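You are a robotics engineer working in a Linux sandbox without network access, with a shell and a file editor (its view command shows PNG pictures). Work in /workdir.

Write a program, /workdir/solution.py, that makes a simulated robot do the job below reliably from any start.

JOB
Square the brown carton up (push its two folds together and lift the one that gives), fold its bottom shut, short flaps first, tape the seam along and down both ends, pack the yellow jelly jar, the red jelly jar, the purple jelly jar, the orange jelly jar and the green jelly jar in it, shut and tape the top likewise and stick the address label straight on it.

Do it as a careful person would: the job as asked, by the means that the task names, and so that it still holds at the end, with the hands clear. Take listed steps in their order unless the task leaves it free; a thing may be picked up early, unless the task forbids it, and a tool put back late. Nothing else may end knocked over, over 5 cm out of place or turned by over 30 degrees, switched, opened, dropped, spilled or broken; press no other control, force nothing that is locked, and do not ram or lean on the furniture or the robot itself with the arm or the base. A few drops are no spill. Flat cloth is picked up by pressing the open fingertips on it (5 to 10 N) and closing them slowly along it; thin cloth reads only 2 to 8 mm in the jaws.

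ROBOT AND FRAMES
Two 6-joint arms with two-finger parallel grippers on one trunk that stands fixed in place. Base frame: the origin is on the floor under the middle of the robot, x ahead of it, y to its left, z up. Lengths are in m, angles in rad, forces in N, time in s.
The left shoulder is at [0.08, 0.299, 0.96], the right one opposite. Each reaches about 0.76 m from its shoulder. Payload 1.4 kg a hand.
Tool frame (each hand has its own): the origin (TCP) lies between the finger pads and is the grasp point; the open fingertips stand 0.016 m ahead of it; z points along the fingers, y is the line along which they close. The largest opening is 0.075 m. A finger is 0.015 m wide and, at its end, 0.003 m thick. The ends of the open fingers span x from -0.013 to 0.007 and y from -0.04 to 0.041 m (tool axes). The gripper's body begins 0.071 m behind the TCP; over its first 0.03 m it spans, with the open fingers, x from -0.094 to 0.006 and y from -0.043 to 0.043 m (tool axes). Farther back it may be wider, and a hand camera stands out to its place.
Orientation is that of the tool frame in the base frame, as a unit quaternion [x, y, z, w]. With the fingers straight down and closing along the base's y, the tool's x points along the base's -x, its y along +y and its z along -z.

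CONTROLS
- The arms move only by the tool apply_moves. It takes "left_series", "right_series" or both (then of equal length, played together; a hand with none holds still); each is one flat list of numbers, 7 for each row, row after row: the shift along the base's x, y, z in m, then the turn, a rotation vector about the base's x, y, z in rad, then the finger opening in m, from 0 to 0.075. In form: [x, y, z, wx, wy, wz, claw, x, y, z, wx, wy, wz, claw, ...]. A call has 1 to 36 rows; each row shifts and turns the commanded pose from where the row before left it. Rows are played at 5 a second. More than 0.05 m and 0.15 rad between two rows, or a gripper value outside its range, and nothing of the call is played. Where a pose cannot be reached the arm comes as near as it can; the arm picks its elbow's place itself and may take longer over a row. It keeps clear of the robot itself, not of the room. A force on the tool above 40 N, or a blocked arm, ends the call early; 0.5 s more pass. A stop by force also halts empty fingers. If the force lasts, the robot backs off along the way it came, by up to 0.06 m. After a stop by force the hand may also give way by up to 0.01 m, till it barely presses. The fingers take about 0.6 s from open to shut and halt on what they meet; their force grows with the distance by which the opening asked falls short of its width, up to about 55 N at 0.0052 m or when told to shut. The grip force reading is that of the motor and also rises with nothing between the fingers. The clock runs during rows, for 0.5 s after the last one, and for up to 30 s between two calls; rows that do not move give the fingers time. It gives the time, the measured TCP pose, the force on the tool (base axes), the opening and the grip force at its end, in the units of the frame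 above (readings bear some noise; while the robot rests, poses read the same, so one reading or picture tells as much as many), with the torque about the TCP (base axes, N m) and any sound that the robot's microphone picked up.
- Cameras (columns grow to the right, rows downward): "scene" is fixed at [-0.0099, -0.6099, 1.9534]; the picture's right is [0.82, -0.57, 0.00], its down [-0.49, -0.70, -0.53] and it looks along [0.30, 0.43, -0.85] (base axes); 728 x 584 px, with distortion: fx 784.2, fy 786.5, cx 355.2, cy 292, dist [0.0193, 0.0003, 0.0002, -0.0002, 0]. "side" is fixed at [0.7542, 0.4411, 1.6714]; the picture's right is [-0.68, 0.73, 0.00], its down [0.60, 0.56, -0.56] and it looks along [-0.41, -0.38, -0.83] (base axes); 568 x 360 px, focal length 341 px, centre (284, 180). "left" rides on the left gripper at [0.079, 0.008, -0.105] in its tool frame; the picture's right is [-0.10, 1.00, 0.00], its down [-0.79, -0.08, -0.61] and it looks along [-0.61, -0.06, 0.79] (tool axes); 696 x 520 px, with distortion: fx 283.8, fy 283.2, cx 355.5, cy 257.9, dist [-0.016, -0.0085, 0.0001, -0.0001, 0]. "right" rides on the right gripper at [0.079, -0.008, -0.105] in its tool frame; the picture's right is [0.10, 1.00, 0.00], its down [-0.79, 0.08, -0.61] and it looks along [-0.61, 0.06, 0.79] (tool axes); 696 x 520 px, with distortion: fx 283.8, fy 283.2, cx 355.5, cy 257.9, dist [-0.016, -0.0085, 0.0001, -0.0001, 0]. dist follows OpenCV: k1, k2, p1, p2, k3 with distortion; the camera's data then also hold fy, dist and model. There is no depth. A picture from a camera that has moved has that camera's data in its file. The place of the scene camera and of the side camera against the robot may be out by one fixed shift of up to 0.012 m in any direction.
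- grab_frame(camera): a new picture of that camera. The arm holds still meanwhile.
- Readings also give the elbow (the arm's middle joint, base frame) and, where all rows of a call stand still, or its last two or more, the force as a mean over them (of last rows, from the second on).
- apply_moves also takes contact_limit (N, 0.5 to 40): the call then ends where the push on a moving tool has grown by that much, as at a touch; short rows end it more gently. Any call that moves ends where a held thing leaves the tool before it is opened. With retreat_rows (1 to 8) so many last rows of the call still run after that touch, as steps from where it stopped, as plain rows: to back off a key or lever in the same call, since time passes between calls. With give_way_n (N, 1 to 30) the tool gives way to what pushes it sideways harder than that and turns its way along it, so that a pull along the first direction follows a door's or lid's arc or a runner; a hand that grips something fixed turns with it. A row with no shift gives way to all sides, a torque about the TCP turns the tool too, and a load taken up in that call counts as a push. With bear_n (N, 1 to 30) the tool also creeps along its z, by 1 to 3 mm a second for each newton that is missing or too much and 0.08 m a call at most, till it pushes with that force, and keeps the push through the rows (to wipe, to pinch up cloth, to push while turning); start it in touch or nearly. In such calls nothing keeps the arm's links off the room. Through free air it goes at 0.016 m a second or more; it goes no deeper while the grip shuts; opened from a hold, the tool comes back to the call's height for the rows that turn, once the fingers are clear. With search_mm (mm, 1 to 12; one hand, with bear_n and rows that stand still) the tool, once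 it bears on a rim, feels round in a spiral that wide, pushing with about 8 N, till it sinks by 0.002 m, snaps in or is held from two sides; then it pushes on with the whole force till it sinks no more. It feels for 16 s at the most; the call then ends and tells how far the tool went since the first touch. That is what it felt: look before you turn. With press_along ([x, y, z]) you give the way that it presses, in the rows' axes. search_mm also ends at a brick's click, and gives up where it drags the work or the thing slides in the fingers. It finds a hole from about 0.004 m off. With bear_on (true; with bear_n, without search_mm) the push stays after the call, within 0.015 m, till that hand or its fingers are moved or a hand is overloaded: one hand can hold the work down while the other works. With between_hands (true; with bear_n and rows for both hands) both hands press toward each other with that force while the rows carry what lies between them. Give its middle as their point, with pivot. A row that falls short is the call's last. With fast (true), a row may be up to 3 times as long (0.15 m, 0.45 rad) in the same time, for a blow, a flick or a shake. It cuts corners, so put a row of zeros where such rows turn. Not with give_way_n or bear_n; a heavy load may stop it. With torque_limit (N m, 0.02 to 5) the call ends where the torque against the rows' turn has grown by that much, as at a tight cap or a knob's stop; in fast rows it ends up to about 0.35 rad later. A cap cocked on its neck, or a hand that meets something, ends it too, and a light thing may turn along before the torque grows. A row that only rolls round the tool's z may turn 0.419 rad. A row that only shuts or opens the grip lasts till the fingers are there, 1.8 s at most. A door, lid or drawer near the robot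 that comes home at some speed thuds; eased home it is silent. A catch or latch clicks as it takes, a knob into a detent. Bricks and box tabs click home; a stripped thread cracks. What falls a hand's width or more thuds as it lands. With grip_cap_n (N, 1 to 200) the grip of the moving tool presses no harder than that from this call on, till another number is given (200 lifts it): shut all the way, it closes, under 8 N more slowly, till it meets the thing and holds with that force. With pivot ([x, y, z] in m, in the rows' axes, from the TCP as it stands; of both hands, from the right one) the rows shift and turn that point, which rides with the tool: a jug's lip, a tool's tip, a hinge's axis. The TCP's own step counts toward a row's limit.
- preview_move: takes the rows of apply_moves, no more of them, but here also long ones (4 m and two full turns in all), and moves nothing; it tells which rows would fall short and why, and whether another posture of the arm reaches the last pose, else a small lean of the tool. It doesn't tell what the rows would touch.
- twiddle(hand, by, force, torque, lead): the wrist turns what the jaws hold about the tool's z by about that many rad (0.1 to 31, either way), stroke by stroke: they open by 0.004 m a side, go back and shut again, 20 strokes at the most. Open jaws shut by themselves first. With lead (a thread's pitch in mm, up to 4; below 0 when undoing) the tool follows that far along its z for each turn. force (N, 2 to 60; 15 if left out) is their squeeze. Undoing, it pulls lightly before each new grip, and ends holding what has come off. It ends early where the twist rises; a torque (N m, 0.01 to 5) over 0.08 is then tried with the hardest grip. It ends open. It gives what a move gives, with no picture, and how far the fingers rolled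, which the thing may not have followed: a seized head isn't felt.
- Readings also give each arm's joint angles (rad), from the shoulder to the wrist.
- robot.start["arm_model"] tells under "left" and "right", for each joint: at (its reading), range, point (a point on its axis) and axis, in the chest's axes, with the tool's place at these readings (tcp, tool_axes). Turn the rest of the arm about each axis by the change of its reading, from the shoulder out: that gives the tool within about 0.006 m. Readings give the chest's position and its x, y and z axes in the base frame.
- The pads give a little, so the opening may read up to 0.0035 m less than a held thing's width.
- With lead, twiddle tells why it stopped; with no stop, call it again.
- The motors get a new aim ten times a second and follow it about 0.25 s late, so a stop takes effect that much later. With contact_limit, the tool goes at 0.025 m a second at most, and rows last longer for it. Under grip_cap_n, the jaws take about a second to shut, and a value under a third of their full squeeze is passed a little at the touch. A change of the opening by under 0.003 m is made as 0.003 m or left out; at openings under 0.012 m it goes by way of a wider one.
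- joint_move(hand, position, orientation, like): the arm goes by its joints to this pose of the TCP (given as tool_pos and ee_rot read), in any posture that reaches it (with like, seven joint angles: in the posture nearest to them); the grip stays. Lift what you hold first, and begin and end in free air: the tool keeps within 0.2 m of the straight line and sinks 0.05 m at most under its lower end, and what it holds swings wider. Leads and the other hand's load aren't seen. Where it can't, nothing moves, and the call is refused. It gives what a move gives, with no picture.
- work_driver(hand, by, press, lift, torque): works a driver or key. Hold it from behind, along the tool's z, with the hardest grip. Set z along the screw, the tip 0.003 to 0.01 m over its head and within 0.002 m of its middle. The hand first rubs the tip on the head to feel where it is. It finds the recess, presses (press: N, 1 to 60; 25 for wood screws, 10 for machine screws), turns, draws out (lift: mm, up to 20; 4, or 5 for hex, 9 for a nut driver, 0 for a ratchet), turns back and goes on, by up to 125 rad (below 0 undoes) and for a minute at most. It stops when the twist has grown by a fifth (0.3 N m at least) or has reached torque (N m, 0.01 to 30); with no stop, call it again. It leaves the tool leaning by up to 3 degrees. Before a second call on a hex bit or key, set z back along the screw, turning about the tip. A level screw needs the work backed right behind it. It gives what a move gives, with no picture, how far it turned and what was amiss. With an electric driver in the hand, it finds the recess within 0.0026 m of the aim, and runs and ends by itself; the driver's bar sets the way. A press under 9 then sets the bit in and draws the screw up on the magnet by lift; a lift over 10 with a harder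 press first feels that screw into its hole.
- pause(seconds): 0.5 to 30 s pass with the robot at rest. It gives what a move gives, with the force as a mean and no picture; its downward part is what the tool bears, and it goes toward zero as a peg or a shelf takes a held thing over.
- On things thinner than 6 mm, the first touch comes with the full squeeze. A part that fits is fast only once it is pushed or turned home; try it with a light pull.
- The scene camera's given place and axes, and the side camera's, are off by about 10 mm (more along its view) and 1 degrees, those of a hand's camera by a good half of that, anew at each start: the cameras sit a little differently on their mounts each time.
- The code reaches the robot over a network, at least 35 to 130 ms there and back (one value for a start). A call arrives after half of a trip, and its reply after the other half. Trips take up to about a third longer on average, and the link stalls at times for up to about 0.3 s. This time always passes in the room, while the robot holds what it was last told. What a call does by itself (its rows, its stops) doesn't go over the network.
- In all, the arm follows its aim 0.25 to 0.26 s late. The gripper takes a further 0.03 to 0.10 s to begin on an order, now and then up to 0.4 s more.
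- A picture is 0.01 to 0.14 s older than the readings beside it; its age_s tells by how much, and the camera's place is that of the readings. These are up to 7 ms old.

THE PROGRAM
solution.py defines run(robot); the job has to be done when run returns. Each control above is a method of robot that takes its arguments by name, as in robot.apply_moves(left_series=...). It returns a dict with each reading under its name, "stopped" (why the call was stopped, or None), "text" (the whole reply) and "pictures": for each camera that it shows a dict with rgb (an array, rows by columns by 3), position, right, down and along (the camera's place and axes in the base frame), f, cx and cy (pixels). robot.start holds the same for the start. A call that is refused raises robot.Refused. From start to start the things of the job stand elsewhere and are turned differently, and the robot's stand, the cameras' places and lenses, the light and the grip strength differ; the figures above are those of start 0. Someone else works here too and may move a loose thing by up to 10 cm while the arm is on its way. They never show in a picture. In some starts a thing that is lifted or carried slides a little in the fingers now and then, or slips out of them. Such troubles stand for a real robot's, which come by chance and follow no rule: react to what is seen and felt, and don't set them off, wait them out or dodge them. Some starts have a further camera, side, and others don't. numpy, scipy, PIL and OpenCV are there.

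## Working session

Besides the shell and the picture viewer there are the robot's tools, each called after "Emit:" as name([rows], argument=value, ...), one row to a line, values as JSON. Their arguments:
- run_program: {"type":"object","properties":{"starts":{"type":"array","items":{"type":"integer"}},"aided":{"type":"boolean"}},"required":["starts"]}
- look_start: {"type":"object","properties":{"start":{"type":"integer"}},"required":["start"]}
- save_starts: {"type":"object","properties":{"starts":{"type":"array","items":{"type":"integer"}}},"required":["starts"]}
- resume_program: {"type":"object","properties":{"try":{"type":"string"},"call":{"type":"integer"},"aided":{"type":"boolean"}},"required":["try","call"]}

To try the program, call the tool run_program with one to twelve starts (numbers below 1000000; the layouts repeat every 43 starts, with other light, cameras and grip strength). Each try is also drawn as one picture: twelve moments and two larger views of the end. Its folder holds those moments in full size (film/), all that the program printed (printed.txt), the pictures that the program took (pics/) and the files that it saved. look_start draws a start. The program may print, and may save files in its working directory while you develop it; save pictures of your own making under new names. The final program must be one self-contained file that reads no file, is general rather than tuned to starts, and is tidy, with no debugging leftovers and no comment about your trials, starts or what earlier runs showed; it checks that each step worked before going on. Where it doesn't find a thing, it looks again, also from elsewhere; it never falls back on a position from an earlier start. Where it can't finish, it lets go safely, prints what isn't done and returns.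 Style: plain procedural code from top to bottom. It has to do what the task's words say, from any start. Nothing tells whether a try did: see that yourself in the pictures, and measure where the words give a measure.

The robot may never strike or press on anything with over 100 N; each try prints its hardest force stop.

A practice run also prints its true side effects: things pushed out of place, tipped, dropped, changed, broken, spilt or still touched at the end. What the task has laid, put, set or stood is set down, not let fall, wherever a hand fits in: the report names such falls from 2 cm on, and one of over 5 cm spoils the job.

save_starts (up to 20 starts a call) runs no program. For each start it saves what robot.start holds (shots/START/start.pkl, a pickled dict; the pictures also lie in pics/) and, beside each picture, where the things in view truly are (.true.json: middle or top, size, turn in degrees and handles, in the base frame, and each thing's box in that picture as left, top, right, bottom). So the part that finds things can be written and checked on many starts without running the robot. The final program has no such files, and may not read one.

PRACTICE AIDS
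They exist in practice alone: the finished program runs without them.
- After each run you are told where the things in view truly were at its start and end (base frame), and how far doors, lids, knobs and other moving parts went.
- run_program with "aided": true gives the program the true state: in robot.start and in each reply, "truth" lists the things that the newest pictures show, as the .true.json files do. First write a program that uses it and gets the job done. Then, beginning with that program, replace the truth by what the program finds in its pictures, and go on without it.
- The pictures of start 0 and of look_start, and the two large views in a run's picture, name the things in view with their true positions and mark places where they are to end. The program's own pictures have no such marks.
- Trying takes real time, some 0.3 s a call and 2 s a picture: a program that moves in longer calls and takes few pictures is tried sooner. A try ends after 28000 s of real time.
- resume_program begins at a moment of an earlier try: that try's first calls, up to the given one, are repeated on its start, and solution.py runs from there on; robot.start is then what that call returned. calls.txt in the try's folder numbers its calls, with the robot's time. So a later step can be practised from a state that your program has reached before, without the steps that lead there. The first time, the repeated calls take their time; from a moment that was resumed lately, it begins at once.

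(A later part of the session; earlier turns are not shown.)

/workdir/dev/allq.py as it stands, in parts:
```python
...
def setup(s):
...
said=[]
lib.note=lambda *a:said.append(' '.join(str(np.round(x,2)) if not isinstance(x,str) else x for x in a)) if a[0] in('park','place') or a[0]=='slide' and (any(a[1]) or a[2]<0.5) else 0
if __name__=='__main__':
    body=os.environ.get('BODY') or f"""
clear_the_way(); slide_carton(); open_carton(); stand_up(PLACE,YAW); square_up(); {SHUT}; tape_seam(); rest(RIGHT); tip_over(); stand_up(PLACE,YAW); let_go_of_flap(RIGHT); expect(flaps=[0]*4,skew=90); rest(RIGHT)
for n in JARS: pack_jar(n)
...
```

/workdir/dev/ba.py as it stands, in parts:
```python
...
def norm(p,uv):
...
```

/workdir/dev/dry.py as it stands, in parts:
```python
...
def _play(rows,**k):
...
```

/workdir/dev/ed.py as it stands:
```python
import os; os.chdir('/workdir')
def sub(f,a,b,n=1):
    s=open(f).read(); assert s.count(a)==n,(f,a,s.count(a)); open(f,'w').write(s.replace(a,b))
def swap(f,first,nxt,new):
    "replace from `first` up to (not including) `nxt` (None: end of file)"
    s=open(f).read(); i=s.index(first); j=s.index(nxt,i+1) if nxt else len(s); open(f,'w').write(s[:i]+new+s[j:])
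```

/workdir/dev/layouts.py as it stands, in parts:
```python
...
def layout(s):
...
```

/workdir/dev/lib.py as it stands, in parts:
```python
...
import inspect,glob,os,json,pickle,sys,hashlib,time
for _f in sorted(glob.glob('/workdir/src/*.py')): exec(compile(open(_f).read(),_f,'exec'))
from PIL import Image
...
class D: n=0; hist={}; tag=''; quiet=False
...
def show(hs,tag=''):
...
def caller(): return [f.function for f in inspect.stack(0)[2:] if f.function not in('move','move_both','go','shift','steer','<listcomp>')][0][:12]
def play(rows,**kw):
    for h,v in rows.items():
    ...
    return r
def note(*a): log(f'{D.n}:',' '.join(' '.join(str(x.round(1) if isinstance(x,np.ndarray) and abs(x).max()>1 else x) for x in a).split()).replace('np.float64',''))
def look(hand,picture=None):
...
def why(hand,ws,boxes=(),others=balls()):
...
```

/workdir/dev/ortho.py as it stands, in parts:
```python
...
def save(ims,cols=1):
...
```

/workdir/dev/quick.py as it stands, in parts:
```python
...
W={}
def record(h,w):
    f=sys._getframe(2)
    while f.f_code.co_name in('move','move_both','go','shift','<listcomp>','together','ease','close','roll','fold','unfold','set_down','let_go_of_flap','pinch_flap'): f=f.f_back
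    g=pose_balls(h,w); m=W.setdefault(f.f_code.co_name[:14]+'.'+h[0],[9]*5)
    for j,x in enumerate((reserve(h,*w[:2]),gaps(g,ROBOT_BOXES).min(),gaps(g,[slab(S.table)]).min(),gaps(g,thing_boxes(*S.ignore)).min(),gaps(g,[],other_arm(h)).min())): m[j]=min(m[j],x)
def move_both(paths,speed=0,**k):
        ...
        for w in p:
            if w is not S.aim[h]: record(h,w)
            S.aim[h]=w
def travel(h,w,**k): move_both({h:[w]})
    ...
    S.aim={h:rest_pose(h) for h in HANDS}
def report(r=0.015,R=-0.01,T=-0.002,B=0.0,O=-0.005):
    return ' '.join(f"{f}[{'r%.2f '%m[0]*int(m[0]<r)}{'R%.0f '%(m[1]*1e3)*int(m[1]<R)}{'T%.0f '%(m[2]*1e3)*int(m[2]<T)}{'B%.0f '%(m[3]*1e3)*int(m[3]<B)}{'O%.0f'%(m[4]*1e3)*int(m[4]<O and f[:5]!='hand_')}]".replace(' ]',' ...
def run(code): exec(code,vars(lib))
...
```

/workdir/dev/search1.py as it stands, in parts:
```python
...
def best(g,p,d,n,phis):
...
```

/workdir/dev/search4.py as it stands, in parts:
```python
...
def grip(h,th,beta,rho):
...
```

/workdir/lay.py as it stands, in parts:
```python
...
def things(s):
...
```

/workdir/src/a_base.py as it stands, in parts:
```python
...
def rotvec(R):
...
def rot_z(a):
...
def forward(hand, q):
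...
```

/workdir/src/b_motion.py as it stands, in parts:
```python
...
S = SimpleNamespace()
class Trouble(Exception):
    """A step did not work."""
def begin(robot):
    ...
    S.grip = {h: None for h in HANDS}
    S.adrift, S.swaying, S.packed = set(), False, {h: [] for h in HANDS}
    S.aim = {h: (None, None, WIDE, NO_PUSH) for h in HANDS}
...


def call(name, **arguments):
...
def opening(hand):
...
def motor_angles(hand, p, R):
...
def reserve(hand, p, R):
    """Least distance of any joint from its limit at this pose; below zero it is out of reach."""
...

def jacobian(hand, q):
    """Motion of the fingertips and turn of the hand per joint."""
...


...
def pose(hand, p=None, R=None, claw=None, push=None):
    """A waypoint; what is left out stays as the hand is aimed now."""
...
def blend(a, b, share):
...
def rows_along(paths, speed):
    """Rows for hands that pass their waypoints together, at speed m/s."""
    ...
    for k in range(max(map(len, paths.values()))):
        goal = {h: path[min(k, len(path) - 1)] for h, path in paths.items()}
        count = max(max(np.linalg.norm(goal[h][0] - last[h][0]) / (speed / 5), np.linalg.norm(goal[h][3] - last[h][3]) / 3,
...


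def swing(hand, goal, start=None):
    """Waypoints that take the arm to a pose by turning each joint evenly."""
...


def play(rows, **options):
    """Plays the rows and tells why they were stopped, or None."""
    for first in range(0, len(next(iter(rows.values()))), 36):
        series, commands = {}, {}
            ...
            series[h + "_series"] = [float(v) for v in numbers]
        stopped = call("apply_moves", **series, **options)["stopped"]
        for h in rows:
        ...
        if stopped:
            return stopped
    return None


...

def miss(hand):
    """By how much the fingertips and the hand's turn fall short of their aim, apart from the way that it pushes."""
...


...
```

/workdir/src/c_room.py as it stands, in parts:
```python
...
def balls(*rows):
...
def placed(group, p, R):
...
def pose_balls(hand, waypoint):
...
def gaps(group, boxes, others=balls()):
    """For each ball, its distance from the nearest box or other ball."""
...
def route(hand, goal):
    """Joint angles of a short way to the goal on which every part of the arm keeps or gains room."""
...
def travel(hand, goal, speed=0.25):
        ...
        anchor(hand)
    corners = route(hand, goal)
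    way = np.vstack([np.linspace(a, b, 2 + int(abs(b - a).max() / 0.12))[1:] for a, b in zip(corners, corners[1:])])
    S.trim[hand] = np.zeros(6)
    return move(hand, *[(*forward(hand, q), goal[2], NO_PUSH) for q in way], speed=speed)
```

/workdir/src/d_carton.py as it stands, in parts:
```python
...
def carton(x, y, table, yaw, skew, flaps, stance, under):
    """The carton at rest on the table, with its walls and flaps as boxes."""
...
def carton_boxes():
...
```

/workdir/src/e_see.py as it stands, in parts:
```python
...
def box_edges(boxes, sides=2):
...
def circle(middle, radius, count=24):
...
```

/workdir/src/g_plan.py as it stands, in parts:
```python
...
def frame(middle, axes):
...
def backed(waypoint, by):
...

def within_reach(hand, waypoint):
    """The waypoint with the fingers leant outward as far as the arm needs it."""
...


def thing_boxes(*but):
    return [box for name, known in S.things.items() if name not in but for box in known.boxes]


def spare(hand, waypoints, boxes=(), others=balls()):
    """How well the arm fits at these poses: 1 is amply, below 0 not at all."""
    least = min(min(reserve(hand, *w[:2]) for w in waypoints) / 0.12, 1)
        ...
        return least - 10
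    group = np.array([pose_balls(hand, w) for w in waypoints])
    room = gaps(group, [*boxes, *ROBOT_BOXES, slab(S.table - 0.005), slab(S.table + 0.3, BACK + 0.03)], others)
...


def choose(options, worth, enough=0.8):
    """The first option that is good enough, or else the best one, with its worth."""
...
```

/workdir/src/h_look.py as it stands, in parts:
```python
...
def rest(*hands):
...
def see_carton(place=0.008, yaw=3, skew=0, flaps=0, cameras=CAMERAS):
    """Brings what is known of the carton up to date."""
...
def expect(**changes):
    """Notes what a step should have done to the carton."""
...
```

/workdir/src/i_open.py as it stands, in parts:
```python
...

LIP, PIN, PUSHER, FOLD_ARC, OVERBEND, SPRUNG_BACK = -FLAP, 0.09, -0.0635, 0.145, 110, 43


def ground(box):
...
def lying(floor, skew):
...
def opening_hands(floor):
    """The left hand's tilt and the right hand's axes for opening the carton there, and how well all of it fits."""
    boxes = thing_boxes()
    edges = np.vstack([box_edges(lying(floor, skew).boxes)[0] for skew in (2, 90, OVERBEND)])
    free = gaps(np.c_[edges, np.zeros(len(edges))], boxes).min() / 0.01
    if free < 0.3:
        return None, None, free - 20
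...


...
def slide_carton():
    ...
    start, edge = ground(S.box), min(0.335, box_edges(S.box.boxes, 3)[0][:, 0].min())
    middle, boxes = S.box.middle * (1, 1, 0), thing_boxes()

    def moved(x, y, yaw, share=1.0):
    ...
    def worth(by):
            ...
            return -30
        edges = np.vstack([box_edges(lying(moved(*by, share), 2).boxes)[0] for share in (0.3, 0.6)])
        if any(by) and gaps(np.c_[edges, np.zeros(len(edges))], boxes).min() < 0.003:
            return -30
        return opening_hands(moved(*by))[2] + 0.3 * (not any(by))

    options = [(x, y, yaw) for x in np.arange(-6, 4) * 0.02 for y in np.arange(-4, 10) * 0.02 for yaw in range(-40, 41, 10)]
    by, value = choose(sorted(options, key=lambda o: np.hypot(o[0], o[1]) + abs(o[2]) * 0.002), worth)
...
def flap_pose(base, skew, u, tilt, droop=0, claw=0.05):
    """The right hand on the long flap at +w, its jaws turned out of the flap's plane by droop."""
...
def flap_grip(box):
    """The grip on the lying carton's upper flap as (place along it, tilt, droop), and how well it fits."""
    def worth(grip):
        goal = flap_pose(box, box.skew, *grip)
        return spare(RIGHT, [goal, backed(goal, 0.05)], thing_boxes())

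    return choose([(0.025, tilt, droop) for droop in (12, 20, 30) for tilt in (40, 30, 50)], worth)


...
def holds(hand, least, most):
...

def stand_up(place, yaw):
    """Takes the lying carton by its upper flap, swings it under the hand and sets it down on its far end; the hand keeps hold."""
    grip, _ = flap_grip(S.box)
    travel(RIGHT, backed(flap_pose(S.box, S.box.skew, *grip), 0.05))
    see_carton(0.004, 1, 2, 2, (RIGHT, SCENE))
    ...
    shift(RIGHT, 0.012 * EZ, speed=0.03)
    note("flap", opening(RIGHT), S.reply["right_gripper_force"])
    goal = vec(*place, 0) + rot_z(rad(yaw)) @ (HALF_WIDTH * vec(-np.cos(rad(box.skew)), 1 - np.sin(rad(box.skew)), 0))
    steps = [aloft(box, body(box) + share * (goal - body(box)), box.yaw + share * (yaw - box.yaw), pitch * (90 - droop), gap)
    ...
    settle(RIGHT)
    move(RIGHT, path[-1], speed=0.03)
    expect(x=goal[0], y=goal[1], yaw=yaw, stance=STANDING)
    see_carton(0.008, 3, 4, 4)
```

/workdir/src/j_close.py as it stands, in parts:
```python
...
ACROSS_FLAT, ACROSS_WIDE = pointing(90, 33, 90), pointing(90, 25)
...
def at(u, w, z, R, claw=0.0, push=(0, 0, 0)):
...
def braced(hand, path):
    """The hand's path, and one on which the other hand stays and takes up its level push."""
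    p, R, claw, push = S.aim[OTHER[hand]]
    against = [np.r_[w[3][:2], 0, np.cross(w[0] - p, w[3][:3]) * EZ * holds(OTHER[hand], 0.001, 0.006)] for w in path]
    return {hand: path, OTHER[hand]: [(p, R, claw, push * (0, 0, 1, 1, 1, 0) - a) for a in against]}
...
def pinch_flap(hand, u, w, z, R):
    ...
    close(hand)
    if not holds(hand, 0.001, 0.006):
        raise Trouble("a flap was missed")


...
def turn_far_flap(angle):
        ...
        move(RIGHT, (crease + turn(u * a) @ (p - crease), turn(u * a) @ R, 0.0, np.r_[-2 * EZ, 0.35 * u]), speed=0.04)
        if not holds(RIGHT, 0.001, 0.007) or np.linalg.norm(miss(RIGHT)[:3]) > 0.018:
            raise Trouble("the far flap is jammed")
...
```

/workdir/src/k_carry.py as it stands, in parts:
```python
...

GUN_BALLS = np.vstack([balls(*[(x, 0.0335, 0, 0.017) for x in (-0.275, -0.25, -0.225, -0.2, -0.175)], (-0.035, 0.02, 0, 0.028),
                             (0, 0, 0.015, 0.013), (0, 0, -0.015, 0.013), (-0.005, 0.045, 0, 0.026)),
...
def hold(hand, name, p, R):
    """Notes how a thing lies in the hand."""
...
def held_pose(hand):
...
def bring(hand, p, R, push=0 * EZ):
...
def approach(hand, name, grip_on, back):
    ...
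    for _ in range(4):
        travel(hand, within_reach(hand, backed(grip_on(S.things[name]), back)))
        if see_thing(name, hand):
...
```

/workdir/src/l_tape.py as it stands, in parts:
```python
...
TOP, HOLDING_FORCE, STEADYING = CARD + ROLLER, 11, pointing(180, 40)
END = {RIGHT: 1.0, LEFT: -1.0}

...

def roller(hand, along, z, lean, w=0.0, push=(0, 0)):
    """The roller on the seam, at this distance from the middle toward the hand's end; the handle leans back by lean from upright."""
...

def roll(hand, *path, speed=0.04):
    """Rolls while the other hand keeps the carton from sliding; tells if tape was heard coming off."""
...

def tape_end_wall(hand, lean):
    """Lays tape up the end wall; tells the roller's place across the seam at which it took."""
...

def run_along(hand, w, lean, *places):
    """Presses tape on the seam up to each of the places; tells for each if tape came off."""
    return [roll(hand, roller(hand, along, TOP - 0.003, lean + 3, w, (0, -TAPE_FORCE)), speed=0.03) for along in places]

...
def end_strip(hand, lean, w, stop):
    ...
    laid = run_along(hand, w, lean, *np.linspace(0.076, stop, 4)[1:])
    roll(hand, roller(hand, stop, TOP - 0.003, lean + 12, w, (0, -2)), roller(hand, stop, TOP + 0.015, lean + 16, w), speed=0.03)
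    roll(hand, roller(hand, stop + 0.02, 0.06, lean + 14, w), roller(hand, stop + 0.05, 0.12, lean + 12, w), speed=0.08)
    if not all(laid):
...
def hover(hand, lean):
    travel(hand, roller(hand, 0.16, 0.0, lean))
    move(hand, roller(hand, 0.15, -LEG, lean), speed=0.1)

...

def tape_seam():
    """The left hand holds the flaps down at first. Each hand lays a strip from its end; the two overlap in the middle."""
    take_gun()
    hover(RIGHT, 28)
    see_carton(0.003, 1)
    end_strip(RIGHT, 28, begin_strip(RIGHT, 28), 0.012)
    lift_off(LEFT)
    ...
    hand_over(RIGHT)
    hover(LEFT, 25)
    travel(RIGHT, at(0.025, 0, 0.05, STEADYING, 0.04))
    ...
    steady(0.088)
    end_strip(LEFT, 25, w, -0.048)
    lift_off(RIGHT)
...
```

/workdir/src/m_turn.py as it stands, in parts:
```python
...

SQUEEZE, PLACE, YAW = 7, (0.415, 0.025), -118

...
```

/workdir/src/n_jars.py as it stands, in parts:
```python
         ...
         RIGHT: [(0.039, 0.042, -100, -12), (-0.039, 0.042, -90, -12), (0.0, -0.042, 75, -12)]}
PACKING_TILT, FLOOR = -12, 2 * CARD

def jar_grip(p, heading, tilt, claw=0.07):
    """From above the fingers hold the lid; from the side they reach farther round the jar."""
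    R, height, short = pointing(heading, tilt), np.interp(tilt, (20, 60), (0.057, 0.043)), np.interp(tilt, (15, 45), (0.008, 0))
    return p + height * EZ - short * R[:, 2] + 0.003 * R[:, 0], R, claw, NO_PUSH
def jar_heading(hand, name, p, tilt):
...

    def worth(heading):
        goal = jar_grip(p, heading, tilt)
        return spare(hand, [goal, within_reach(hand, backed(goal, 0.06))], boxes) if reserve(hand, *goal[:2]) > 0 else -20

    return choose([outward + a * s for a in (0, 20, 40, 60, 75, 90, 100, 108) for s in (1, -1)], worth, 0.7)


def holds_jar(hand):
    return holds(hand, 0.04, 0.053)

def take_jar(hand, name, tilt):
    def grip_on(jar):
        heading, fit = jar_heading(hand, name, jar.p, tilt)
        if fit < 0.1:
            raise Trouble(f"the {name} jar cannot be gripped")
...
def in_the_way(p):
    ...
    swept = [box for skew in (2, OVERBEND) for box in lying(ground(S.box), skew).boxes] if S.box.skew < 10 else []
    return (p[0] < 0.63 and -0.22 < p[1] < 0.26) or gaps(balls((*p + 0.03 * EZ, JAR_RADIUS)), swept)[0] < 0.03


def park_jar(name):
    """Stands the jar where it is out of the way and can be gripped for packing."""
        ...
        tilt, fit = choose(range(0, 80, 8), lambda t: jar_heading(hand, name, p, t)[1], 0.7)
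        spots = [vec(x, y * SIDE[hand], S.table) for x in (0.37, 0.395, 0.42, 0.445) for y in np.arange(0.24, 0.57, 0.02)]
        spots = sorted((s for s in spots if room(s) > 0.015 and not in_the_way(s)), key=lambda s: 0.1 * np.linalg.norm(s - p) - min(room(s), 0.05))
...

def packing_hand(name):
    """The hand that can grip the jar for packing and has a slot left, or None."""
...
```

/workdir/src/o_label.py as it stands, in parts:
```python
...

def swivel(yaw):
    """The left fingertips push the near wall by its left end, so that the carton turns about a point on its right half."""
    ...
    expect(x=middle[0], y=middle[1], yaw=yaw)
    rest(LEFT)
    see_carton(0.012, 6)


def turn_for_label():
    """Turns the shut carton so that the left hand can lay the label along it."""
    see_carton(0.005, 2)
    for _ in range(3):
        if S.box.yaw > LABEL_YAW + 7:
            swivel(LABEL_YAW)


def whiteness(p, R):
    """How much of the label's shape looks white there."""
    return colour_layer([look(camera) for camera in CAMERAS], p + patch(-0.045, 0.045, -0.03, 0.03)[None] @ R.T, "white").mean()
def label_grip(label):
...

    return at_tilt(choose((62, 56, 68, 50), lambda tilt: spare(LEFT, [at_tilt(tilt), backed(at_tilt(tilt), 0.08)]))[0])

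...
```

```bash
cd /workdir && python3 - <<'E'
import sys; sys.path.insert(0,'dev')
from ed import *
B='src/b_motion.py'
sub(B,'''def jacobian(hand, q):''','''def reachable(hand, waypoint):
    """The waypoint, turned about the fingertips or the held thing as far as the joints' limits need it."""
    p, R, *rest = waypoint
    if reserve(hand, p, R) > 0.03:
        return waypoint
    spot = S.grip[hand].p if S.grip[hand] else TIP
    low, high = np.maximum(JOINT_LOW + 0.04, (-3, -3, 0.54, -3, -3, -3)), JOINT_HIGH - 0.04

    def reached(q):
        return forward(hand, q + sag(q) + S.errors[hand][:6])

    def shortfall(q):
        place, axes = reached(q)
        return np.r_[place - p + (axes - R) @ spot, 0.01 * rotvec(axes @ R.T)]

    return *reached(least_squares(shortfall, np.clip(motor_angles(hand, p, R)[0], low, high), bounds=(low, high)).x), *rest


def jacobian(hand, q):''')
sub(B,'goal = {h: path[min(k, len(path) - 1)] for h, path in paths.items()}','goal = {h: reachable(h, path[min(k, len(path) - 1)]) for h, path in paths.items()}')
swap(B,'def swing(','def play(','')
sub(B,'''    """Plays the rows and tells why they were stopped, or None."""
''','')
sub(B,'def play(rows, **options):','def play(rows):')
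sub(B,'call("apply_moves", **series, **options)','call("apply_moves", **series)')
swap(B,'            return stopped\n','def miss(','''            raise Trouble(f"a move was stopped ({stopped})")


def move_both(paths, speed=0.2):
    play(rows_along(paths, speed))


def together(*steps, speed):
    move_both({h: [step[h] for step in steps] for h in HANDS}, speed)


def move(hand, *path, speed=0.2):
    move_both({hand: path}, speed)


def push_with(hand, push):
    move(hand, pose(hand, push=push))


def shift(hand, by, claw=None, speed=0.2):
    move(hand, pose(hand, S.aim[hand][0] + by, claw=claw), speed=speed)


''')
sub(B,'S.adrift, S.swaying, S.packed = set(), False, {h: [] for h in HANDS}','S.adrift, S.swaying, S.packed, S.strips = set(), False, {h: [] for h in HANDS}, 0')
import re,glob
for f in glob.glob('src/*.py'):
    s=open(f).read(); t=re.sub(r'\bgo\((\w+), push=',r'push_with(\1, ',s); open(f,'w').write(t)
sub('src/c_room.py','    corners = route(hand, goal)\n','    corners = route(hand, reachable(hand, goal))\n')
sub('src/c_room.py','    return move(hand, *[(*forward','    move(hand, *[(*forward')
swap('src/g_plan.py','def within_reach','def thing_boxes','')
sub('src/g_plan.py','def spare(','''def room_for(*cartons):
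    """The least gap between these cartons and the other things."""
    edges = np.vstack([box_edges(box.boxes, 3)[0] for box in cartons])
    return gaps(np.c_[edges, np.zeros(len(edges))], thing_boxes()).min()


def spare(''')
sub('src/k_carry.py','within_reach(hand, backed(grip_on(S.things[name]), back))','backed(grip_on(S.things[name]), back)')
J='src/n_jars.py'
sub(J,'[goal, within_reach(hand, backed(goal, 0.06))]','[goal, leant(hand, backed(goal, 0.06))]') if 0 else 0
sub(J,'''        return spare(hand, [goal, within_reach(hand, backed(goal, 0.06))], boxes) if reserve(hand, *goal[:2]) > 0 else -20''','''        return spare(hand, [goal], boxes + [lifted(box, -0.03 * goal[1][:, 2]) for box in boxes]) if reserve(hand, *goal[:2]) > 0 else -20''') if 0 else 0
E
grep -n "within_reach\|go(\|move_both(.*or\|if move" src/*.py
```

```text
src/b_motion.py:168:    move_both({h: [step[h] for step in steps] for h in HANDS}, speed)
src/b_motion.py:202:        move_both({h: [S.aim[h]] * 2 for h in off})
src/b_motion.py:209:    move_both({h: [pose(h, push=NO_PUSH)] * 2 for h in hands})
src/b_motion.py:259:        move_both({h: [survey_pose(h, *entry)] * 2 for h in HANDS})
src/i_open.py:105:    if moved < 0.015 and pin_lip(floor, tilt):
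src/i_open.py:112:        move_both({RIGHT: [fold_pose(floor, R, 0, (0, 8, -1))], LEFT: [pose(LEFT, push=floor.axes @ (3, -4, -20))]})
src/j_close.py:47:        if move_both({h: way[k:k + 2] for h, way in both.items()}, speed=0.04) or np.linalg.norm(where(hand)[0] - S.aim[hand][0]) > 0.035:
src/l_tape.py:75:    if move_both(braced(hand, path), speed) or not holds_gun(hand):
src/n_jars.py:24:        return spare(hand, [goal, within_reach(hand, backed(goal, 0.06))], boxes) if reserve(hand, *goal[:2]) > 0 else -20
src/n_jars.py:41:    move(hand, within_reach(hand, backed(goal, 0.03)), speed=0.1)
src/n_jars.py:50:    move(hand, *[within_reach(hand, bring(hand, held_pose(hand)[0] + z * EZ, axes)) for z in (0.02, 0.06, 0.1)], speed=0.12)
src/n_jars.py:54:    travel(hand, within_reach(hand, bring(hand, p, R)))
src/n_jars.py:90:    move(hand, within_reach(hand, backed(S.aim[hand], 0.07)), speed=0.1)
src/n_jars.py:121:    way = [within_reach(hand, bring(hand, *over_slot(*step))) for step in ((0.2, 0.02), (0.15, 0.02), (0.11, 0.015), (0.085, 0.005), (0.05, 0.002))]
```

```bash
cd /workdir && python3 - <<'E'
import sys; sys.path.insert(0,'dev')
from ed import *
import re
B='src/b_motion.py'
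sub(B,'''    return *reached(least_squares(shortfall, np.clip(motor_angles(hand, p, R)[0], low, high), bounds=(low, high)).x), *rest
''','''    best = least_squares(shortfall, np.clip(motor_angles(hand, p, R)[0], low, high), bounds=(low, high))
    if np.linalg.norm(best.fun) > 0.012:
        raise Trouble(f"a place is out of the {hand} arm's reach")
    return *reached(best.x), *rest
''')
G='src/g_plan.py'
sub(G,'''def spare(hand, waypoints, boxes=(), others=balls()):
    """How well the arm fits at these poses: 1 is amply, below 0 not at all."""''','''def spare(hand, waypoints, boxes=(), others=balls(), back=0.0):
    """How well the arm fits at these poses, and on the way in from that far back: 1 is amply, below 0 not at all."""''')
sub(G,'group = np.array([pose_balls(hand, w) for w in waypoints])','group = np.array([pose_balls(hand, w) for w in [*waypoints, backed(waypoints[0], back)]])')
J='src/n_jars.py'
swap(J,'    def worth(heading):','def holds_jar','''    return choose([outward + a * s for a in (0, 20, 40, 60, 75, 90, 100, 108) for s in (1, -1)],
                  lambda heading: spare(hand, [jar_grip(p, heading, tilt)], boxes, back=0.05), 0.7)


''')
sub(J,'within_reach(hand, backed(goal, 0.03))','backed(goal, 0.03)')
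sub(J,'within_reach(hand, bring(hand, held_pose(hand)[0] + z * EZ, axes))','bring(hand, held_pose(hand)[0] + z * EZ, axes)')
sub(J,'within_reach(hand, bring(hand, p, R))','bring(hand, p, R)')
sub(J,'within_reach(hand, backed(S.aim[hand], 0.07))','backed(S.aim[hand], 0.07)')
sub(J,'within_reach(hand, bring(hand, *over_slot(*step)))','reachable(hand, bring(hand, *over_slot(*step)))')
sub(J,'(p[0] < 0.63 and -0.22 < p[1] < 0.26)','(p[0] < 0.58 and -0.23 < p[1] < 0.3) or (p[0] < 0.63 and abs(p[1]) < 0.2)')
sub(J,'np.arange(0.24, 0.57, 0.02)','np.arange(0.25, 0.58, 0.02)')
sub('src/j_close.py','''        if move_both({h: way[k:k + 2] for h, way in both.items()}, speed=0.04) or np.linalg''','''        move_both({h: way[k:k + 2] for h, way in both.items()}, speed=0.04)
        if np.linalg''')
sub('src/l_tape.py','''    if move_both(braced(hand, path), speed) or not holds_gun(hand):
        raise Trouble("the tape gun was stopped")''','''    move_both(braced(hand, path), speed)
    if not holds_gun(hand):
        raise Trouble("the tape gun slipped")''')
O='src/i_open.py'
sub(O,'''    edges = np.vstack([box_edges(lying(floor, skew).boxes)[0] for skew in (2, 90, OVERBEND)])
    free = gaps(np.c_[edges, np.zeros(len(edges))], boxes).min() / 0.01
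''','''    free = room_for(*[lying(floor, skew) for skew in (2, 90, OVERBEND)]) / 0.01
''')
sub(O,'''        edges = np.vstack([box_edges(lying(moved(*by, share), 2).boxes)[0] for share in (0.3, 0.6)])
        if any(by) and gaps(np.c_[edges, np.zeros(len(edges))], boxes).min() < 0.003:
''','''        if any(by) and room_for(*[lying(moved(*by, share), 2) for share in (0.3, 0.6)]) < 0.003:
''')
sub(O,'middle, boxes = S.box.middle * (1, 1, 0), thing_boxes()','middle = S.box.middle * (1, 1, 0)')
sub(O,'for x in np.arange(-6, 4) * 0.02','for x in np.arange(-6, 6) * 0.02')
sub(O,'''    def worth(grip):
        goal = flap_pose(box, box.skew, *grip)
        return spare(RIGHT, [goal, backed(goal, 0.05)], thing_boxes())

    return choose([(0.025, tilt, droop) for droop in (12, 20, 30) for tilt in (40, 30, 50)], worth)''','''    return choose([(0.025, tilt, droop) for droop in (12, 20, 30) for tilt in (40, 30, 50)],
                  lambda grip: spare(RIGHT, [flap_pose(box, box.skew, *grip)], thing_boxes(), back=0.05))''')
sub('src/o_label.py','spare(LEFT, [at_tilt(tilt), backed(at_tilt(tilt), 0.08)])','spare(LEFT, [at_tilt(tilt)], back=0.08)')
# dev harness
sub('dev/quick.py','            if w is not S.aim[h]: record(h,w)\n','            if w is not S.aim[h]: w0=w; w=lib.reachable(h,w); record(h,w,-np.linalg.norm(rotvec(w[1]@w0[1].T)))\n')
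sub('dev/quick.py','def record(h,w):','def record(h,w,r):')
sub('dev/quick.py','enumerate((reserve(h,*w[:2]),','enumerate((r if r<-1e-6 else reserve(h,*w[:2]),')
sub('dev/quick.py',"'go','shift'","'push_with','shift'")
sub('dev/lib.py',"'go','shift'","'push_with','shift'")
sub('dev/dry.py',"'go','shift'","'push_with','shift'")
swap('dev/lib.py','def play(rows,**kw):','def note(','''def play(rows):
    try: _play(rows)
    finally:
        pickle.dump((D.n,S.command,{k:v for k,v in S.reply.items() if k!='pictures'},caller()),open('replies.pkl','ab'))
        if not D.quiet or S.reply['stopped'] or any('reach' in k or 'leant' in k for k in S.reply): show(rows,caller())
''')
E
cd dev; cat > t.py <<'E'
from allq import *
for s,n in ((28,'yellow'),(35,'yellow'),(42,'yellow')):
    setup(s); p=S.things[n].p
    for h in HANDS:
        print(s,h,[(t,*np.round(jar_heading(h,n,p,t),1).tolist()) for t in range(40,80,8)])
        o=np.degrees(np.arctan2(*(p-ARM_BASE[h])[1::-1])); print(why(h,[jar_grip(p,o,t) for t in (48,56,64,72)],thing_boxes(n)+carton_boxes()))
setup(17); S.things={}
for t in (48,56,64,72): print(t,[(x,round(jar_heading(LEFT,'x',vec(x,0.4,S.table),t)[1],1)) for x in (0.37,0.395,0.42,0.445,0.46)])
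print([(x,y,round(jar_heading(LEFT,'x',vec(x,y,S.table),-12)[1],1)) for x in (0.42,0.445,0.46,0.48) for y in (0.31,0.45,0.55)])
E
python3 t.py
```

```text
28 left [(40, -25.1, -11.5), (48, -25.1, -0.2), (56, -25.1, 0.2), (64, -25.1, -2.0), (72, -45.1, -2.6)]
r0.05jS | r0.25jS T10#24 B2#25 | r0.41jS T-11#24 B-19#25 | r0.52jS T-30#24 B-18#24
28 right [(40, 26.8, -12.1), (48, 26.8, -10.2), (56, 6.8, -0.1), (64, 6.8, -2.3), (72, 26.8, -2.6)]
r-0.03jS | r0.17jS T10#24 B-2#25 | r0.33jS T-11#24 B-23#25 | r0.45jS T-30#24 B-18#24
35 left [(40, -22.4, -10.8), (48, -2.4, -1.8), (56, 17.6, -0.6), (64, 17.6, -1.9), (72, 17.6, -2.6)]
r0.13jS B-10#30 | r0.33jS T10#24 B-18#33 | r0.49jS T-11#24 B-24#33 | r0.61jS T-30#24 B-26#33
35 right [(40, 29.0, -13.3), (48, 29.0, -11.5), (56, 29.0, 0.2), (64, 49.0, -0.6), (72, 29.0, -2.6)]
r-0.17jS B11#31 | r0.03jS T10#24 B0#29 | r0.19jS T-11#24 B-19#25 | r0.30jS T-30#24 B-18#24
42 left [(40, -25.8, -11.2), (48, -25.8, 0.7), (56, -45.8, 0.6), (64, -45.8, -0.6), (72, -25.8, -2.6)]
r0.08jS | r0.29jS T10#24 B3#25 | r0.45jS T-11#24 B-18#25 | r0.56jS T-30#24 B-18#25
42 right [(40, 26.6, -11.5), (48, 26.6, 0.4), (56, 6.6, 0.0), (64, -13.4, -2.0), (72, 46.6, -2.6)]
r0.05jS | r0.25jS T10#24 B-2#25 | r0.41jS T-11#24 B-23#25 | r0.52jS T-30#24 B-18#24
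48 [(0.37, 1), (0.395, 1), (0.42, 1), (0.445, 1), (0.46, 1)]
56 [(0.37, 1), (0.395, 1), (0.42, 1), (0.445, 1), (0.46, 1)]
64 [(0.37, np.float64(-0.6)), (0.395, np.float64(-0.6)), (0.42, np.float64(-0.6)), (0.445, np.float64(-0.6)), (0.46, np.float64(-0.6))]
72 [(0.37, np.float64(-2.6)), (0.395, np.float64(-2.6)), (0.42, np.float64(-2.6)), (0.445, np.float64(-2.6)), (0.46, np.float64(-2.6))]
[(0.42, 0.31, 1), (0.42, 0.45, 1), (0.42, 0.55, 1), (0.445, 0.31, 1), (0.445, 0.45, 1), (0.445, 0.55, 1), (0.46, 0.31, 1), (0.46, 0.45, np.float64(0.8)), (0.46, 0.55, 1), (0.48, 0.31, 1), (0.48, 0.45, np.float64(0.8)), (0.48, 0.55, np.float64(0.8))]
```

```bash
cd /workdir && python3 - <<'E'
import sys; sys.path.insert(0,'dev')
from ed import *
J='src/n_jars.py'
sub(J,'(0.057, 0.043)','(0.057, 0.047)')
swap(J,'def park_jar(name):','def packing_hand','''def parking(hand, name):
    """The hand's tilt for moving the jar, a spot for it, and how well both fit."""
    def room(spot):
        return gaps(balls((*spot + 0.03 * EZ, JAR_RADIUS)), boxes)[0]

    p, boxes = S.things[name].p, thing_boxes(name) + carton_boxes()
    tilt, fit = choose(range(0, 60, 4), lambda t: jar_heading(hand, name, p, t)[1], 0.7)
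    spots = [vec(x, y * SIDE[hand], S.table) for x in (0.37, 0.395, 0.42, 0.445) for y in np.arange(0.25, 0.58, 0.02)]
    spots = sorted((s for s in spots if room(s) > 0.015 and not in_the_way(s)), key=lambda s: 0.1 * np.linalg.norm(s - p) - min(room(s), 0.05))
    spot, fit_there = choose(spots * int(fit > TIGHT), lambda s: min(jar_heading(hand, name, s, t)[1] for t in (tilt, PACKING_TILT)), 0.7)
    return tilt, spot, min(fit, fit_there)


def park_jar(name):
    """Stands the jar where it is out of the way and can be gripped for packing."""
    hand, fit = choose(hands_for(name), lambda h: parking(h, name)[2], 0.5)
    if fit < TIGHT:
        raise Trouble(f"the {name} jar cannot be moved")
    tilt, spot, _ = parking(hand, name)
    note("park", name, hand, tilt, spot, fit)
    take_jar(hand, name, tilt)
    R = rot_z(rad(jar_heading(hand, name, spot, tilt)[0]))
    carry_jar(hand, spot + 0.1 * EZ, R)
    set_down(hand, spot, R, 0.07)
    move(hand, backed(S.aim[hand], 0.07), speed=0.1)
    rest(hand)


''')
sub(J,'if fit < 0.1:','if fit < TIGHT:')
sub(J,'PACKING_TILT, FLOOR = -12, 2 * CARD','PACKING_TILT, FLOOR, TIGHT = -12, 2 * CARD, -0.5')
# working place, pushing
M='src/m_turn.py'
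sub(M,'SQUEEZE, PLACE, YAW = 7, (0.415, 0.025), -118','SQUEEZE = 7')
O='src/i_open.py'
sub(O,'''def stand_up(place, yaw):
    """Takes the lying carton by its upper flap, swings it under the hand and sets it down on its far end; the hand keeps hold."""
    grip, _ = flap_grip(S.box)
''','''def working_place():
    """Where both hands can work on the standing carton: x, y and yaw."""
    return choose(WORKING_PLACES, lambda at: room_for(carton(*at[:2], S.table, at[2], 90, [0] * 4, STANDING, 90)), 0.02)[0]


def stand_up():
    """Takes the lying carton by its upper flap, swings it under the hand and sets it down on its far end; the hand keeps hold."""
    (*place, yaw), (grip, _) = working_place(), flap_grip(S.box)
    note("place", *place, yaw)
''')
sub(O,'''    note("flap", opening(RIGHT), S.reply["right_gripper_force"])
''','''    check_flap(RIGHT)
''')
sub(O,'''    move(RIGHT, path[-1], speed=0.03)
''','''    move(RIGHT, path[-1], speed=0.03)
    check_flap(RIGHT)
''')
sub(O,'''def working_place():''','''def holds_flap(hand):
    return holds(hand, 0.001, 0.007)


def check_flap(hand):
    if not holds_flap(hand):
        raise Trouble(f"the {hand} hand has no hold of its flap")


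def working_place():''')
sub(O,'''OVERBEND, SPRUNG_BACK = -FLAP, 0.09, -0.0635, 0.145, 110, 43
''','''OVERBEND, SPRUNG_BACK = -FLAP, 0.09, -0.0635, 0.145, 110, 43
WORKING_PLACES = [(0.42, 0.025, -118), (0.412, 0.015, -117), (0.405, 0.005, -115), (0.4, -0.005, -113)]
''')
C='src/j_close.py'
sub(C,'''    if not holds(hand, 0.001, 0.006):
        raise Trouble("a flap was missed")
''','''    check_flap(hand)
''')
sub(C,'holds(OTHER[hand], 0.001, 0.006)','holds_flap(OTHER[hand])')
sub(C,'not holds(RIGHT, 0.001, 0.007)','not holds_flap(RIGHT)')
swap('src/o_label.py','def swivel(yaw):','def whiteness','''def turn_for_label():
    """Pushes the near wall by its left end, so that the carton turns till the left hand can lay the label along it."""
    see_carton(0.005, 2)
    for _ in range(3):
        pivot = S.box.middle + 0.085 * S.box.axes[:, 0]
        if S.box.yaw > LABEL_YAW + 9:
            push_carton(vec(-0.085, -HALF_WIDTH - CARD, -0.03), EY, pivot + rot_z(rad(LABEL_YAW - S.box.yaw)) @ (S.box.middle - pivot), LABEL_YAW)


''')
T='src/l_tape.py'
swap(T,'def roller(hand','def roll(','''def gun_on_seam(hand, along, z, lean, w=0.0):
    """The roller on the seam, at this distance from the middle toward the hand's end; the handle leans back by lean from upright."""
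    out = END[hand] * EX
    ahead = -(out * np.sin(rad(lean)) + EZ * np.cos(rad(lean)))
    axes = np.column_stack([ahead, np.cross(np.cross(out, EZ), ahead), np.cross(out, EZ)])
    return S.box.middle + S.box.axes @ (along * out + (0, w, z)), S.box.axes @ axes


def roller(hand, along, z, lean, w=0.0, push=(0, 0)):
    return bring(hand, *gun_on_seam(hand, along, z, lean, w), S.box.axes @ (push[0] * END[hand], 0, push[1]))


''')
sub(T,'def tape_seam():','''def push_carton(place, inward, middle, yaw):
    """The left fingertips push the shut carton at a place on a wall, and keep to it on the way to the new pose."""
    def pusher(share, off, up=0.0, press=0):
        base = frame(*blend(start, (middle, rot_z(rad(yaw))), share))
        return on(base, place - (0.004 + off) * inward + up * EZ, ACROSS_FLAT, 0.0, press * inward)

    start = S.box.middle, S.box.axes
    travel(LEFT, pusher(0, 0.02, 0.04))
    move(LEFT, pusher(0, 0.012), pusher(0, 0), *[pusher(share, 0, 0, 2) for share in np.linspace(0.15, 1, 6)], speed=0.04)
    move(LEFT, pusher(1, 0.015), pusher(1, 0.02, 0.08), speed=0.08)
    expect(x=middle[0], y=middle[1], yaw=yaw)
    rest(LEFT)
    see_carton(0.012, 6)


def make_room():
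    """Pushes the carton to the right if the feeder leaves the gun no room at its left end."""
    for _ in range(2):
        if gaps(placed(GUN_BALLS, *gun_on_seam(LEFT, 0.15, -LEG, 25)), thing_boxes()).min() < 0.01 and S.box.middle[1] > -0.05:
            note("room")
            push_carton(vec(-HALF_LENGTH - CARD, -0.055, -0.018), EX, S.box.middle + (0.005, -0.055, 0), S.box.yaw)


def tape_seam():''')
sub(T,'''    rest(LEFT)
    hand_over(RIGHT)
''','''    rest(LEFT)
    travel(RIGHT, bring(RIGHT, *HANDOVER))
    make_room()
    hand_over(RIGHT)
''')
sub('dev/allq.py','stand_up(PLACE,YAW)','stand_up()',2)
sub('dev/allq.py',"if a[0] in('park','place')","if a[0] in('park','room') or a[0]=='place' and a[1]<0.42")
sub('dev/quick.py','def report(r=0.015','def report(r=-0.03')
E
cd dev; (timeout 550 python3 allq.py $(seq 0 21) > /tmp/a1.txt & timeout 550 python3 allq.py $(seq 22 42) > /tmp/a2.txt; wait); cat /tmp/a1.txt /tmp/a2.txt | sed -E 's/ +/ /g; s/ 0.73\]/]/g; s/\[ /[/g; s/park //g; s/ left/ L/g; s/ right/ R/g; s/ [0-9]s$//; s/ 1(.0)?([; ]|$)/\2/g; s/(pack_jar|take_jar|carry_jar)\..\[r-0...[^]]*\]//g' | tr -s ' '
```

```text
0 yellow L 0 [0.4 0.31]; room travel.l[r-0.14 O-13] travel.r[r-0.13] lay_label.l[O-10]
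1 purple L 0 [0.44 0.31]; yellow L 0 [0.44 0.41] 0.76; red L 20 [0.44 0.51] 0.79; slide [0. 0.04 -30. ] travel.l[r-0.14] travel.r[r-0.13] 13s
2 purple L 48 [0.44 0.31]; room travel.l[r-0.14] travel.r[r-0.13] 
3 yellow L 0 [0.37 0.31]; room; room travel.l[r-0.14] travel.r[r-0.13] 
4 slide [0. 0.04 -10. ] 0.9 travel.l[r-0.14] travel.r[r-0.13] 
5 slide [-0.02 0.06 10. ] travel.l[r-0.14] travel.r[r-0.13] 
6 yellow L 0 [0.37 0.33] travel.l[r-0.14] travel.r[r-0.13] 
7 red L 24 [0.37 0.43] 0.89; slide [-0.02 0.06 0. ] travel.l[r-0.14] travel.r[r-0.13] 
8 yellow L 0 [0.37 0.43]; room; room travel.l[r-0.14] travel.r[r-0.13] 
9 yellow L 52 [0.4 0.33]; slide [0. -0.02 0. ]; room; room travel.l[r-0.14] travel.r[r-0.13] tip_over.l[B-18]
10 slide [0.02 0.04 0. ] travel.l[r-0.14] travel.r[r-0.13] 
11 yellow L 0 [0.44 0.31]; red L 0 [0.42 0.41]; slide [-0.02 0.1 0. ] 0.9 travel.l[r-0.14] travel.r[r-0.13] 13s
12 yellow L 0 [0.4 0.31]; slide [0.02 0.02 -10. ] 0.92; room travel.l[r-0.14 O-8] travel.r[r-0.13] lay_label.l[O-5]
13 red L 8 [0.4 0.31]; green R 20 [0.44 -0.51]; room; room travel.l[r-0.14] travel.r[r-0.13] 
14 yellow L 0 [0.44 0.31]; slide [-0.02 0.02 10. ] 0.86; room; room travel.l[r-0.14] travel.r[r-0.13] 
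15 yellow L 0 [0.37 0.31]; purple L 28 [0.44 0.49]; slide [-0.02 0.06 0. ] 0.89 travel.l[r-0.14] travel.r[r-0.13] 
16 slide [-0.02 0.02 -20. ] 0.95; room travel.l[r-0.14] travel.r[r-0.13] take_label.l[r-0.07 B-9]
17 room travel.l[r-0.14] travel.r[r-0.13] 
18 red L 0 [0.4 0.31]; room; room travel.l[r-0.14 O-23] travel.r[r-0.13] lay_label.l[O-21]
19 red L 0 [0.42 0.43]; yellow L 0 [0.44 0.53] 0.81; slide [0.04 0. 0. ] 0.83; room; room travel.l[r-0.14] travel.r[r-0.13] tip_over.l[B-4] 
20 yellow L 40 [0.44 0.31] 0.75; room; room travel.l[r-0.14] travel.r[r-0.13] 
21 red L 0 [0.44 0.31]; purple L 0 [0.37 0.37]; orange R 28 [0.44 -0.55]; yellow R 44 [0.42 -0.39]; slide [0.1 0.02 -10. ] 0.86; place 0.41 0.02 -117; place 0.41 0.02 -117; room; room travel.l[r-0.10] travel.r[r-0.14] hover.l[B-2] lay_label.l[r-0.03] 18s
22 slide [-0.02 0.02 0. ] travel.l[r-0.14] travel.r[r-0.13] 
23 room; room travel.l[r-0.14 O-71] travel.r[r-0.13] lay_label.l[O-55]
24 yellow L 0 [0.44 0.45]; slide [0. 0. 20.]; room travel.l[r-0.14] travel.r[r-0.13] 
25 yellow L 0 [0.42 0.31]; purple L 28 [0.44 0.57]; room travel.l[r-0.14] travel.r[r-0.13] 
26 yellow L 0 [0.44 0.31]; green R 20 [0.44 -0.57]; room travel.l[r-0.14] travel.r[r-0.15] 
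27 yellow L 0 [0.37 0.31]; slide [-0.04 0.06 0. ]; room travel.l[r-0.14] travel.r[r-0.13] 
28 purple L 0 [0.44 0.45]; orange R 28 [0.37 -0.35]; yellow L 52 [0.44 0.55] 0.63; slide [0.02 0. 0. ]; room; room travel.l[r-0.14] travel.r[r-0.13] 
29 red L 0 [0.37 0.31]; yellow L 0 [0.42 0.49]; green R 24 [0.37 -0.53] 0.71; slide [0. 0.02 0. ] 0.86; place 0.4 -0.0 -113; place 0.4 -0.0 -113; room travel.l[r-0.17 B-12] travel.r[r-0.15] fold_long_flap.r[r-0.04] tape_end_wall.l[B-1] hover.l[B-4] tip_over.r[r-0.13]
30 red L 0 [0.4 0.39] travel.l[r-0.14] travel.r[r-0.13]
31 slide [0. 0.02 -30. ] 0.92 travel.l[r-0.14] travel.r[r-0.13] 10s
32 yellow L 0 [0.42 0.31]; slide [0. 0.02 0. ] 0.87 travel.l[r-0.14] travel.r[r-0.13] 
33 yellow L 0 [0.4 0.31] 0.84; red L 0 [0.4 0.53] 0.77; room; room travel.l[r-0.14] travel.r[r-0.13] 
34 yellow L 24 [0.44 0.31]; slide [0.02 0.1 10. ] -2.76 travel.l[r-0.14] travel.r[r-0.13 R-28] stand_up.r[R-11] 20s
35 purple L 0 [0.4 0.31]; red L 0 [0.44 0.41]; green R 32 [0.42 -0.57] 0.83; yellow R 56 [0.44 -0.43] 0.16; slide [0.06 0.06 -10. ] 0.91 travel.l[r-0.10] travel.r[r-0.16] 14s
36 yellow L 0 [0.42 0.31]; green R 20 [0.37 -0.51]; slide [0.02 0.04 0. ] 0.93 travel.l[r-0.14] travel.r[r-0.13]
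37 purple L 20 [0.44 0.45] 0.78 travel.l[r-0.14] travel.r[r-0.13] 
38 travel.l[r-0.14] travel.r[r-0.13] 
39 yellow L 0 [0.4 0.31]; slide [-0.04 0. 0. ] 0.99; room travel.l[r-0.14] travel.r[r-0.13] 
40 slide [-0.02 0.02 0. ] travel.l[r-0.14] travel.r[r-0.13] 
41 purple L 0 [0.4 0.31]; yellow L 20 [0.44 0.53] 0.77; room travel.l[r-0.14] travel.r[r-0.13] 
42 purple L 0 [0.42 0.31]; orange R 28 [0.44 -0.57] 0.78; green R 20 [0.44 -0.47]; yellow L 52 [0.44 0.51] 0.74; slide [0. 0. 0.] -20.42 FAIL TypeError('loop of ufunc does not support argument 0 of type NoneType which has no callable radians method')pointing 13s
```

```bash
cd /workdir && python3 - <<'E'
import sys; sys.path.insert(0,'dev')
from ed import *
T='src/l_tape.py'
sub(T,'gaps(placed(GUN_BALLS, *gun_on_seam(LEFT, 0.15, -LEG, 25)), thing_boxes()).min() < 0.01 and S.box.middle[1] > -0.05','gaps(placed(GUN_NOSE, *gun_on_seam(LEFT, 0.15, -LEG)), thing_boxes()).min() < 0.01 and S.box.middle[1] > -0.05')
import re
s=open(T).read()
s=s.replace('def gun_on_seam(hand, along, z, lean, w=0.0):','def gun_on_seam(hand, along, z, w=0.0, lean=0):').replace("the handle leans back by lean from upright.","the handle leans back by lean more than usual.")
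s=s.replace('''    out = END[hand] * EX
    ahead = -(out * np.sin(rad(lean)) + EZ * np.cos(rad(lean)))''','''    out, a = END[hand] * EX, rad(LEAN[hand] + lean)
    ahead = -(out * np.sin(a) + EZ * np.cos(a))''')
s=s.replace('def roller(hand, along, z, lean, w=0.0, push=(0, 0)):','def roller(hand, along, z, w=0.0, push=(0, 0), lean=0):').replace('gun_on_seam(hand, along, z, lean, w)','gun_on_seam(hand, along, z, w, lean)')
s=s.replace('lean + 3, w, (0, -TAPE_FORCE))','w, (0, -TAPE_FORCE), 3)').replace('lean + 12, w, (0, -2))','w, (0, -2), 12)').replace('lean + 16, w)','w, lean=16)').replace('lean + 14, w)','w, lean=14)').replace('lean + 12, w)','w, lean=12)')
s=s.replace(', lean, w',', w').replace('hand, w, lean,','hand, w,').replace('(hand, lean)','(hand)').replace('0.0, lean))','0.0))').replace('-LEG, lean)','-LEG)')
s=s.replace('RIGHT, 28, ','RIGHT, ').replace('(RIGHT, 28)','(RIGHT)').replace('LEFT, 25, ','LEFT, ').replace('(LEFT, 25)','(LEFT)')
s=s.replace('END = {RIGHT: 1.0, LEFT: -1.0}','END, LEAN = {RIGHT: 1.0, LEFT: -1.0}, {RIGHT: 28, LEFT: 23}')
open(T,'w').write(s)
swap('src/k_carry.py','GUN_BALLS = ','BODIES','''GUN_NOSE = balls((-0.035, 0.02, 0, 0.028), (0, 0, 0.015, 0.013), (0, 0, -0.015, 0.013), (-0.005, 0.045, 0, 0.026))
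GUN_BALLS = np.vstack([GUN_NOSE, balls(*[(x, 0.0335, 0, 0.017) for x in (-0.275, -0.25, -0.225, -0.2, -0.175)]),
                       np.c_[circle(ROLL, 0.028, 6)[0], [0.028] * 6]])
''')
E
grep -n "lean" src/l_tape.py; cd dev; cat > t.py <<'E'
from allq import *
from collections import Counter
for s in (42,34):
    setup(s); run('clear_the_way()'); print(s,round(room_for(S.box),3),box_edges(S.box.boxes,3)[0][:,0].min())
    f=ground(S.box); mid=S.box.middle*(1,1,0)
    for yaw in (-20,0,20):
      for y in (0.04,0.08,0.12):
        o=[]
        for x in (-0.04,0,0.04,0.08):
            Q=rot_z(rad(yaw)); g=frame(mid+vec(x,y,0)+Q@(f.middle-mid),Q@f.axes); o.append(round(opening_hands(g)[2],1))
        print(yaw,y,*o,end=' | ')
    print()
setup(9); run('S.box=carton(0.42,0.025,S.table,-118,90,[90]*4,STANDING,0)'); S.things={LABEL:S.things[LABEL]}
import quick; quick.record=lambda h,w,r: h==LEFT and print(why(h,[w],thing_boxes()),end=' ; ')
run('tip_over()')
E
python3 t.py
```

```text
65:def gun_on_seam(hand, along, z, w=0.0, lean=0):
66:    """The roller on the seam, at this distance from the middle toward the hand's end; the handle leans back by lean more than usual."""
67:    out, a = END[hand] * EX, rad(LEAN[hand] + lean)
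73:def roller(hand, along, z, w=0.0, push=(0, 0), lean=0):
74:    return bring(hand, *gun_on_seam(hand, along, z, w, lean), S.box.axes @ (push[0] * END[hand], 0, push[1]))
117:    roll(hand, roller(hand, stop, TOP - 0.003, w, (0, -2), 12), roller(hand, stop, TOP + 0.015, w, lean=16), speed=0.03)
118:    roll(hand, roller(hand, stop + 0.02, 0.06, w, lean=14), roller(hand, stop + 0.05, 0.12, w, lean=12), speed=0.08)
42 -0.007 0.34331893715541034
-20 0.04 -20.7 -20.7 -20.7 -20.7 | -20 0.08 -20.7 -20.7 -20.7 -20.7 | -20 0.12 1 -19.9 -20.1 -20.4 | 0 0.04 -20.7 -20.7 -20.7 -20.7 | 0 0.08 -1.9 -20.5 -20.9 -20.9 | 0 0.12 0.4 -20.8 -23.0 -23.0 | 20 0.04 -20.3 -20.7 -20.7 -20.7 | 20 0.08 -4.3 -10.4 -20.4 -20.8 | 20 0.12 -2.0 -4.5 -20.2 -20.8 | 
34 0.003 0.1967506335896679
-20 0.04 -10.6 -7.1 -4.5 -3.6 | -20 0.08 -10.3 -6.5 -4.6 -3.6 | -20 0.12 -12.5 -6.5 -20.8 -20.2 | 0 0.04 -10.0 -6.1 -20.7 -20.7 | 0 0.08 -10.1 -6.4 -4.0 -20.7 | 0 0.12 -10.4 -7.0 -20.9 -20.6 | 20 0.04 -5.6 -19.7 -20.1 -20.2 | 20 0.08 -5.6 -1.8 0.7 1 | 20 0.12 -20.7 -20.7 -20.7 -21.9 | 
r0.25j4 ; r0.29j4 B2#17 ; r0.33j4 B2#17 ; r0.33j4 B2#17 ; r0.33j4 ; r0.56j4 ; r0.61j5 ; r0.42j5 ; r0.38j5 ; r0.38j5 B-11#16 ; r0.38j5 B-11#16 ; r0.45j5 B-18#16 ; r0.41j3 ; r0.35j3 ; 
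```

```bash
cd /workdir && python3 - <<'E'
from PIL import Image
import glob
ims=[Image.open(glob.glob(f'shots/{s}/pics/*scene.png')[0]).crop((150,60,728,584)).resize((462,419)) for s in (34,42,29)]
o=Image.new('RGB',(462*3,419)); [o.paste(im,(462*i,0)) for i,im in enumerate(ims)]; o.save('v/m.png')
E
cd dev; cat > t.py <<'E'
from allq import *
print([(s,round(box_edges(layout(s)[0].boxes,3)[0][:,0].min(),2)) for s in range(43) if box_edges(layout(s)[0].boxes,3)[0][:,0].min()<0.31])
E
python3 t.py | sed 's/np.float64//g'
```

```text
[(0, (0.31)), (4, (0.26)), (5, (0.26)), (7, (0.3)), (11, (0.29)), (12, (0.29)), (15, (0.29)), (18, (0.3)), (23, (0.25)), (24, (0.25)), (25, (0.3)), (27, (0.29)), (32, (0.27)), (34, (0.2)), (36, (0.29)), (37, (0.3))]
```

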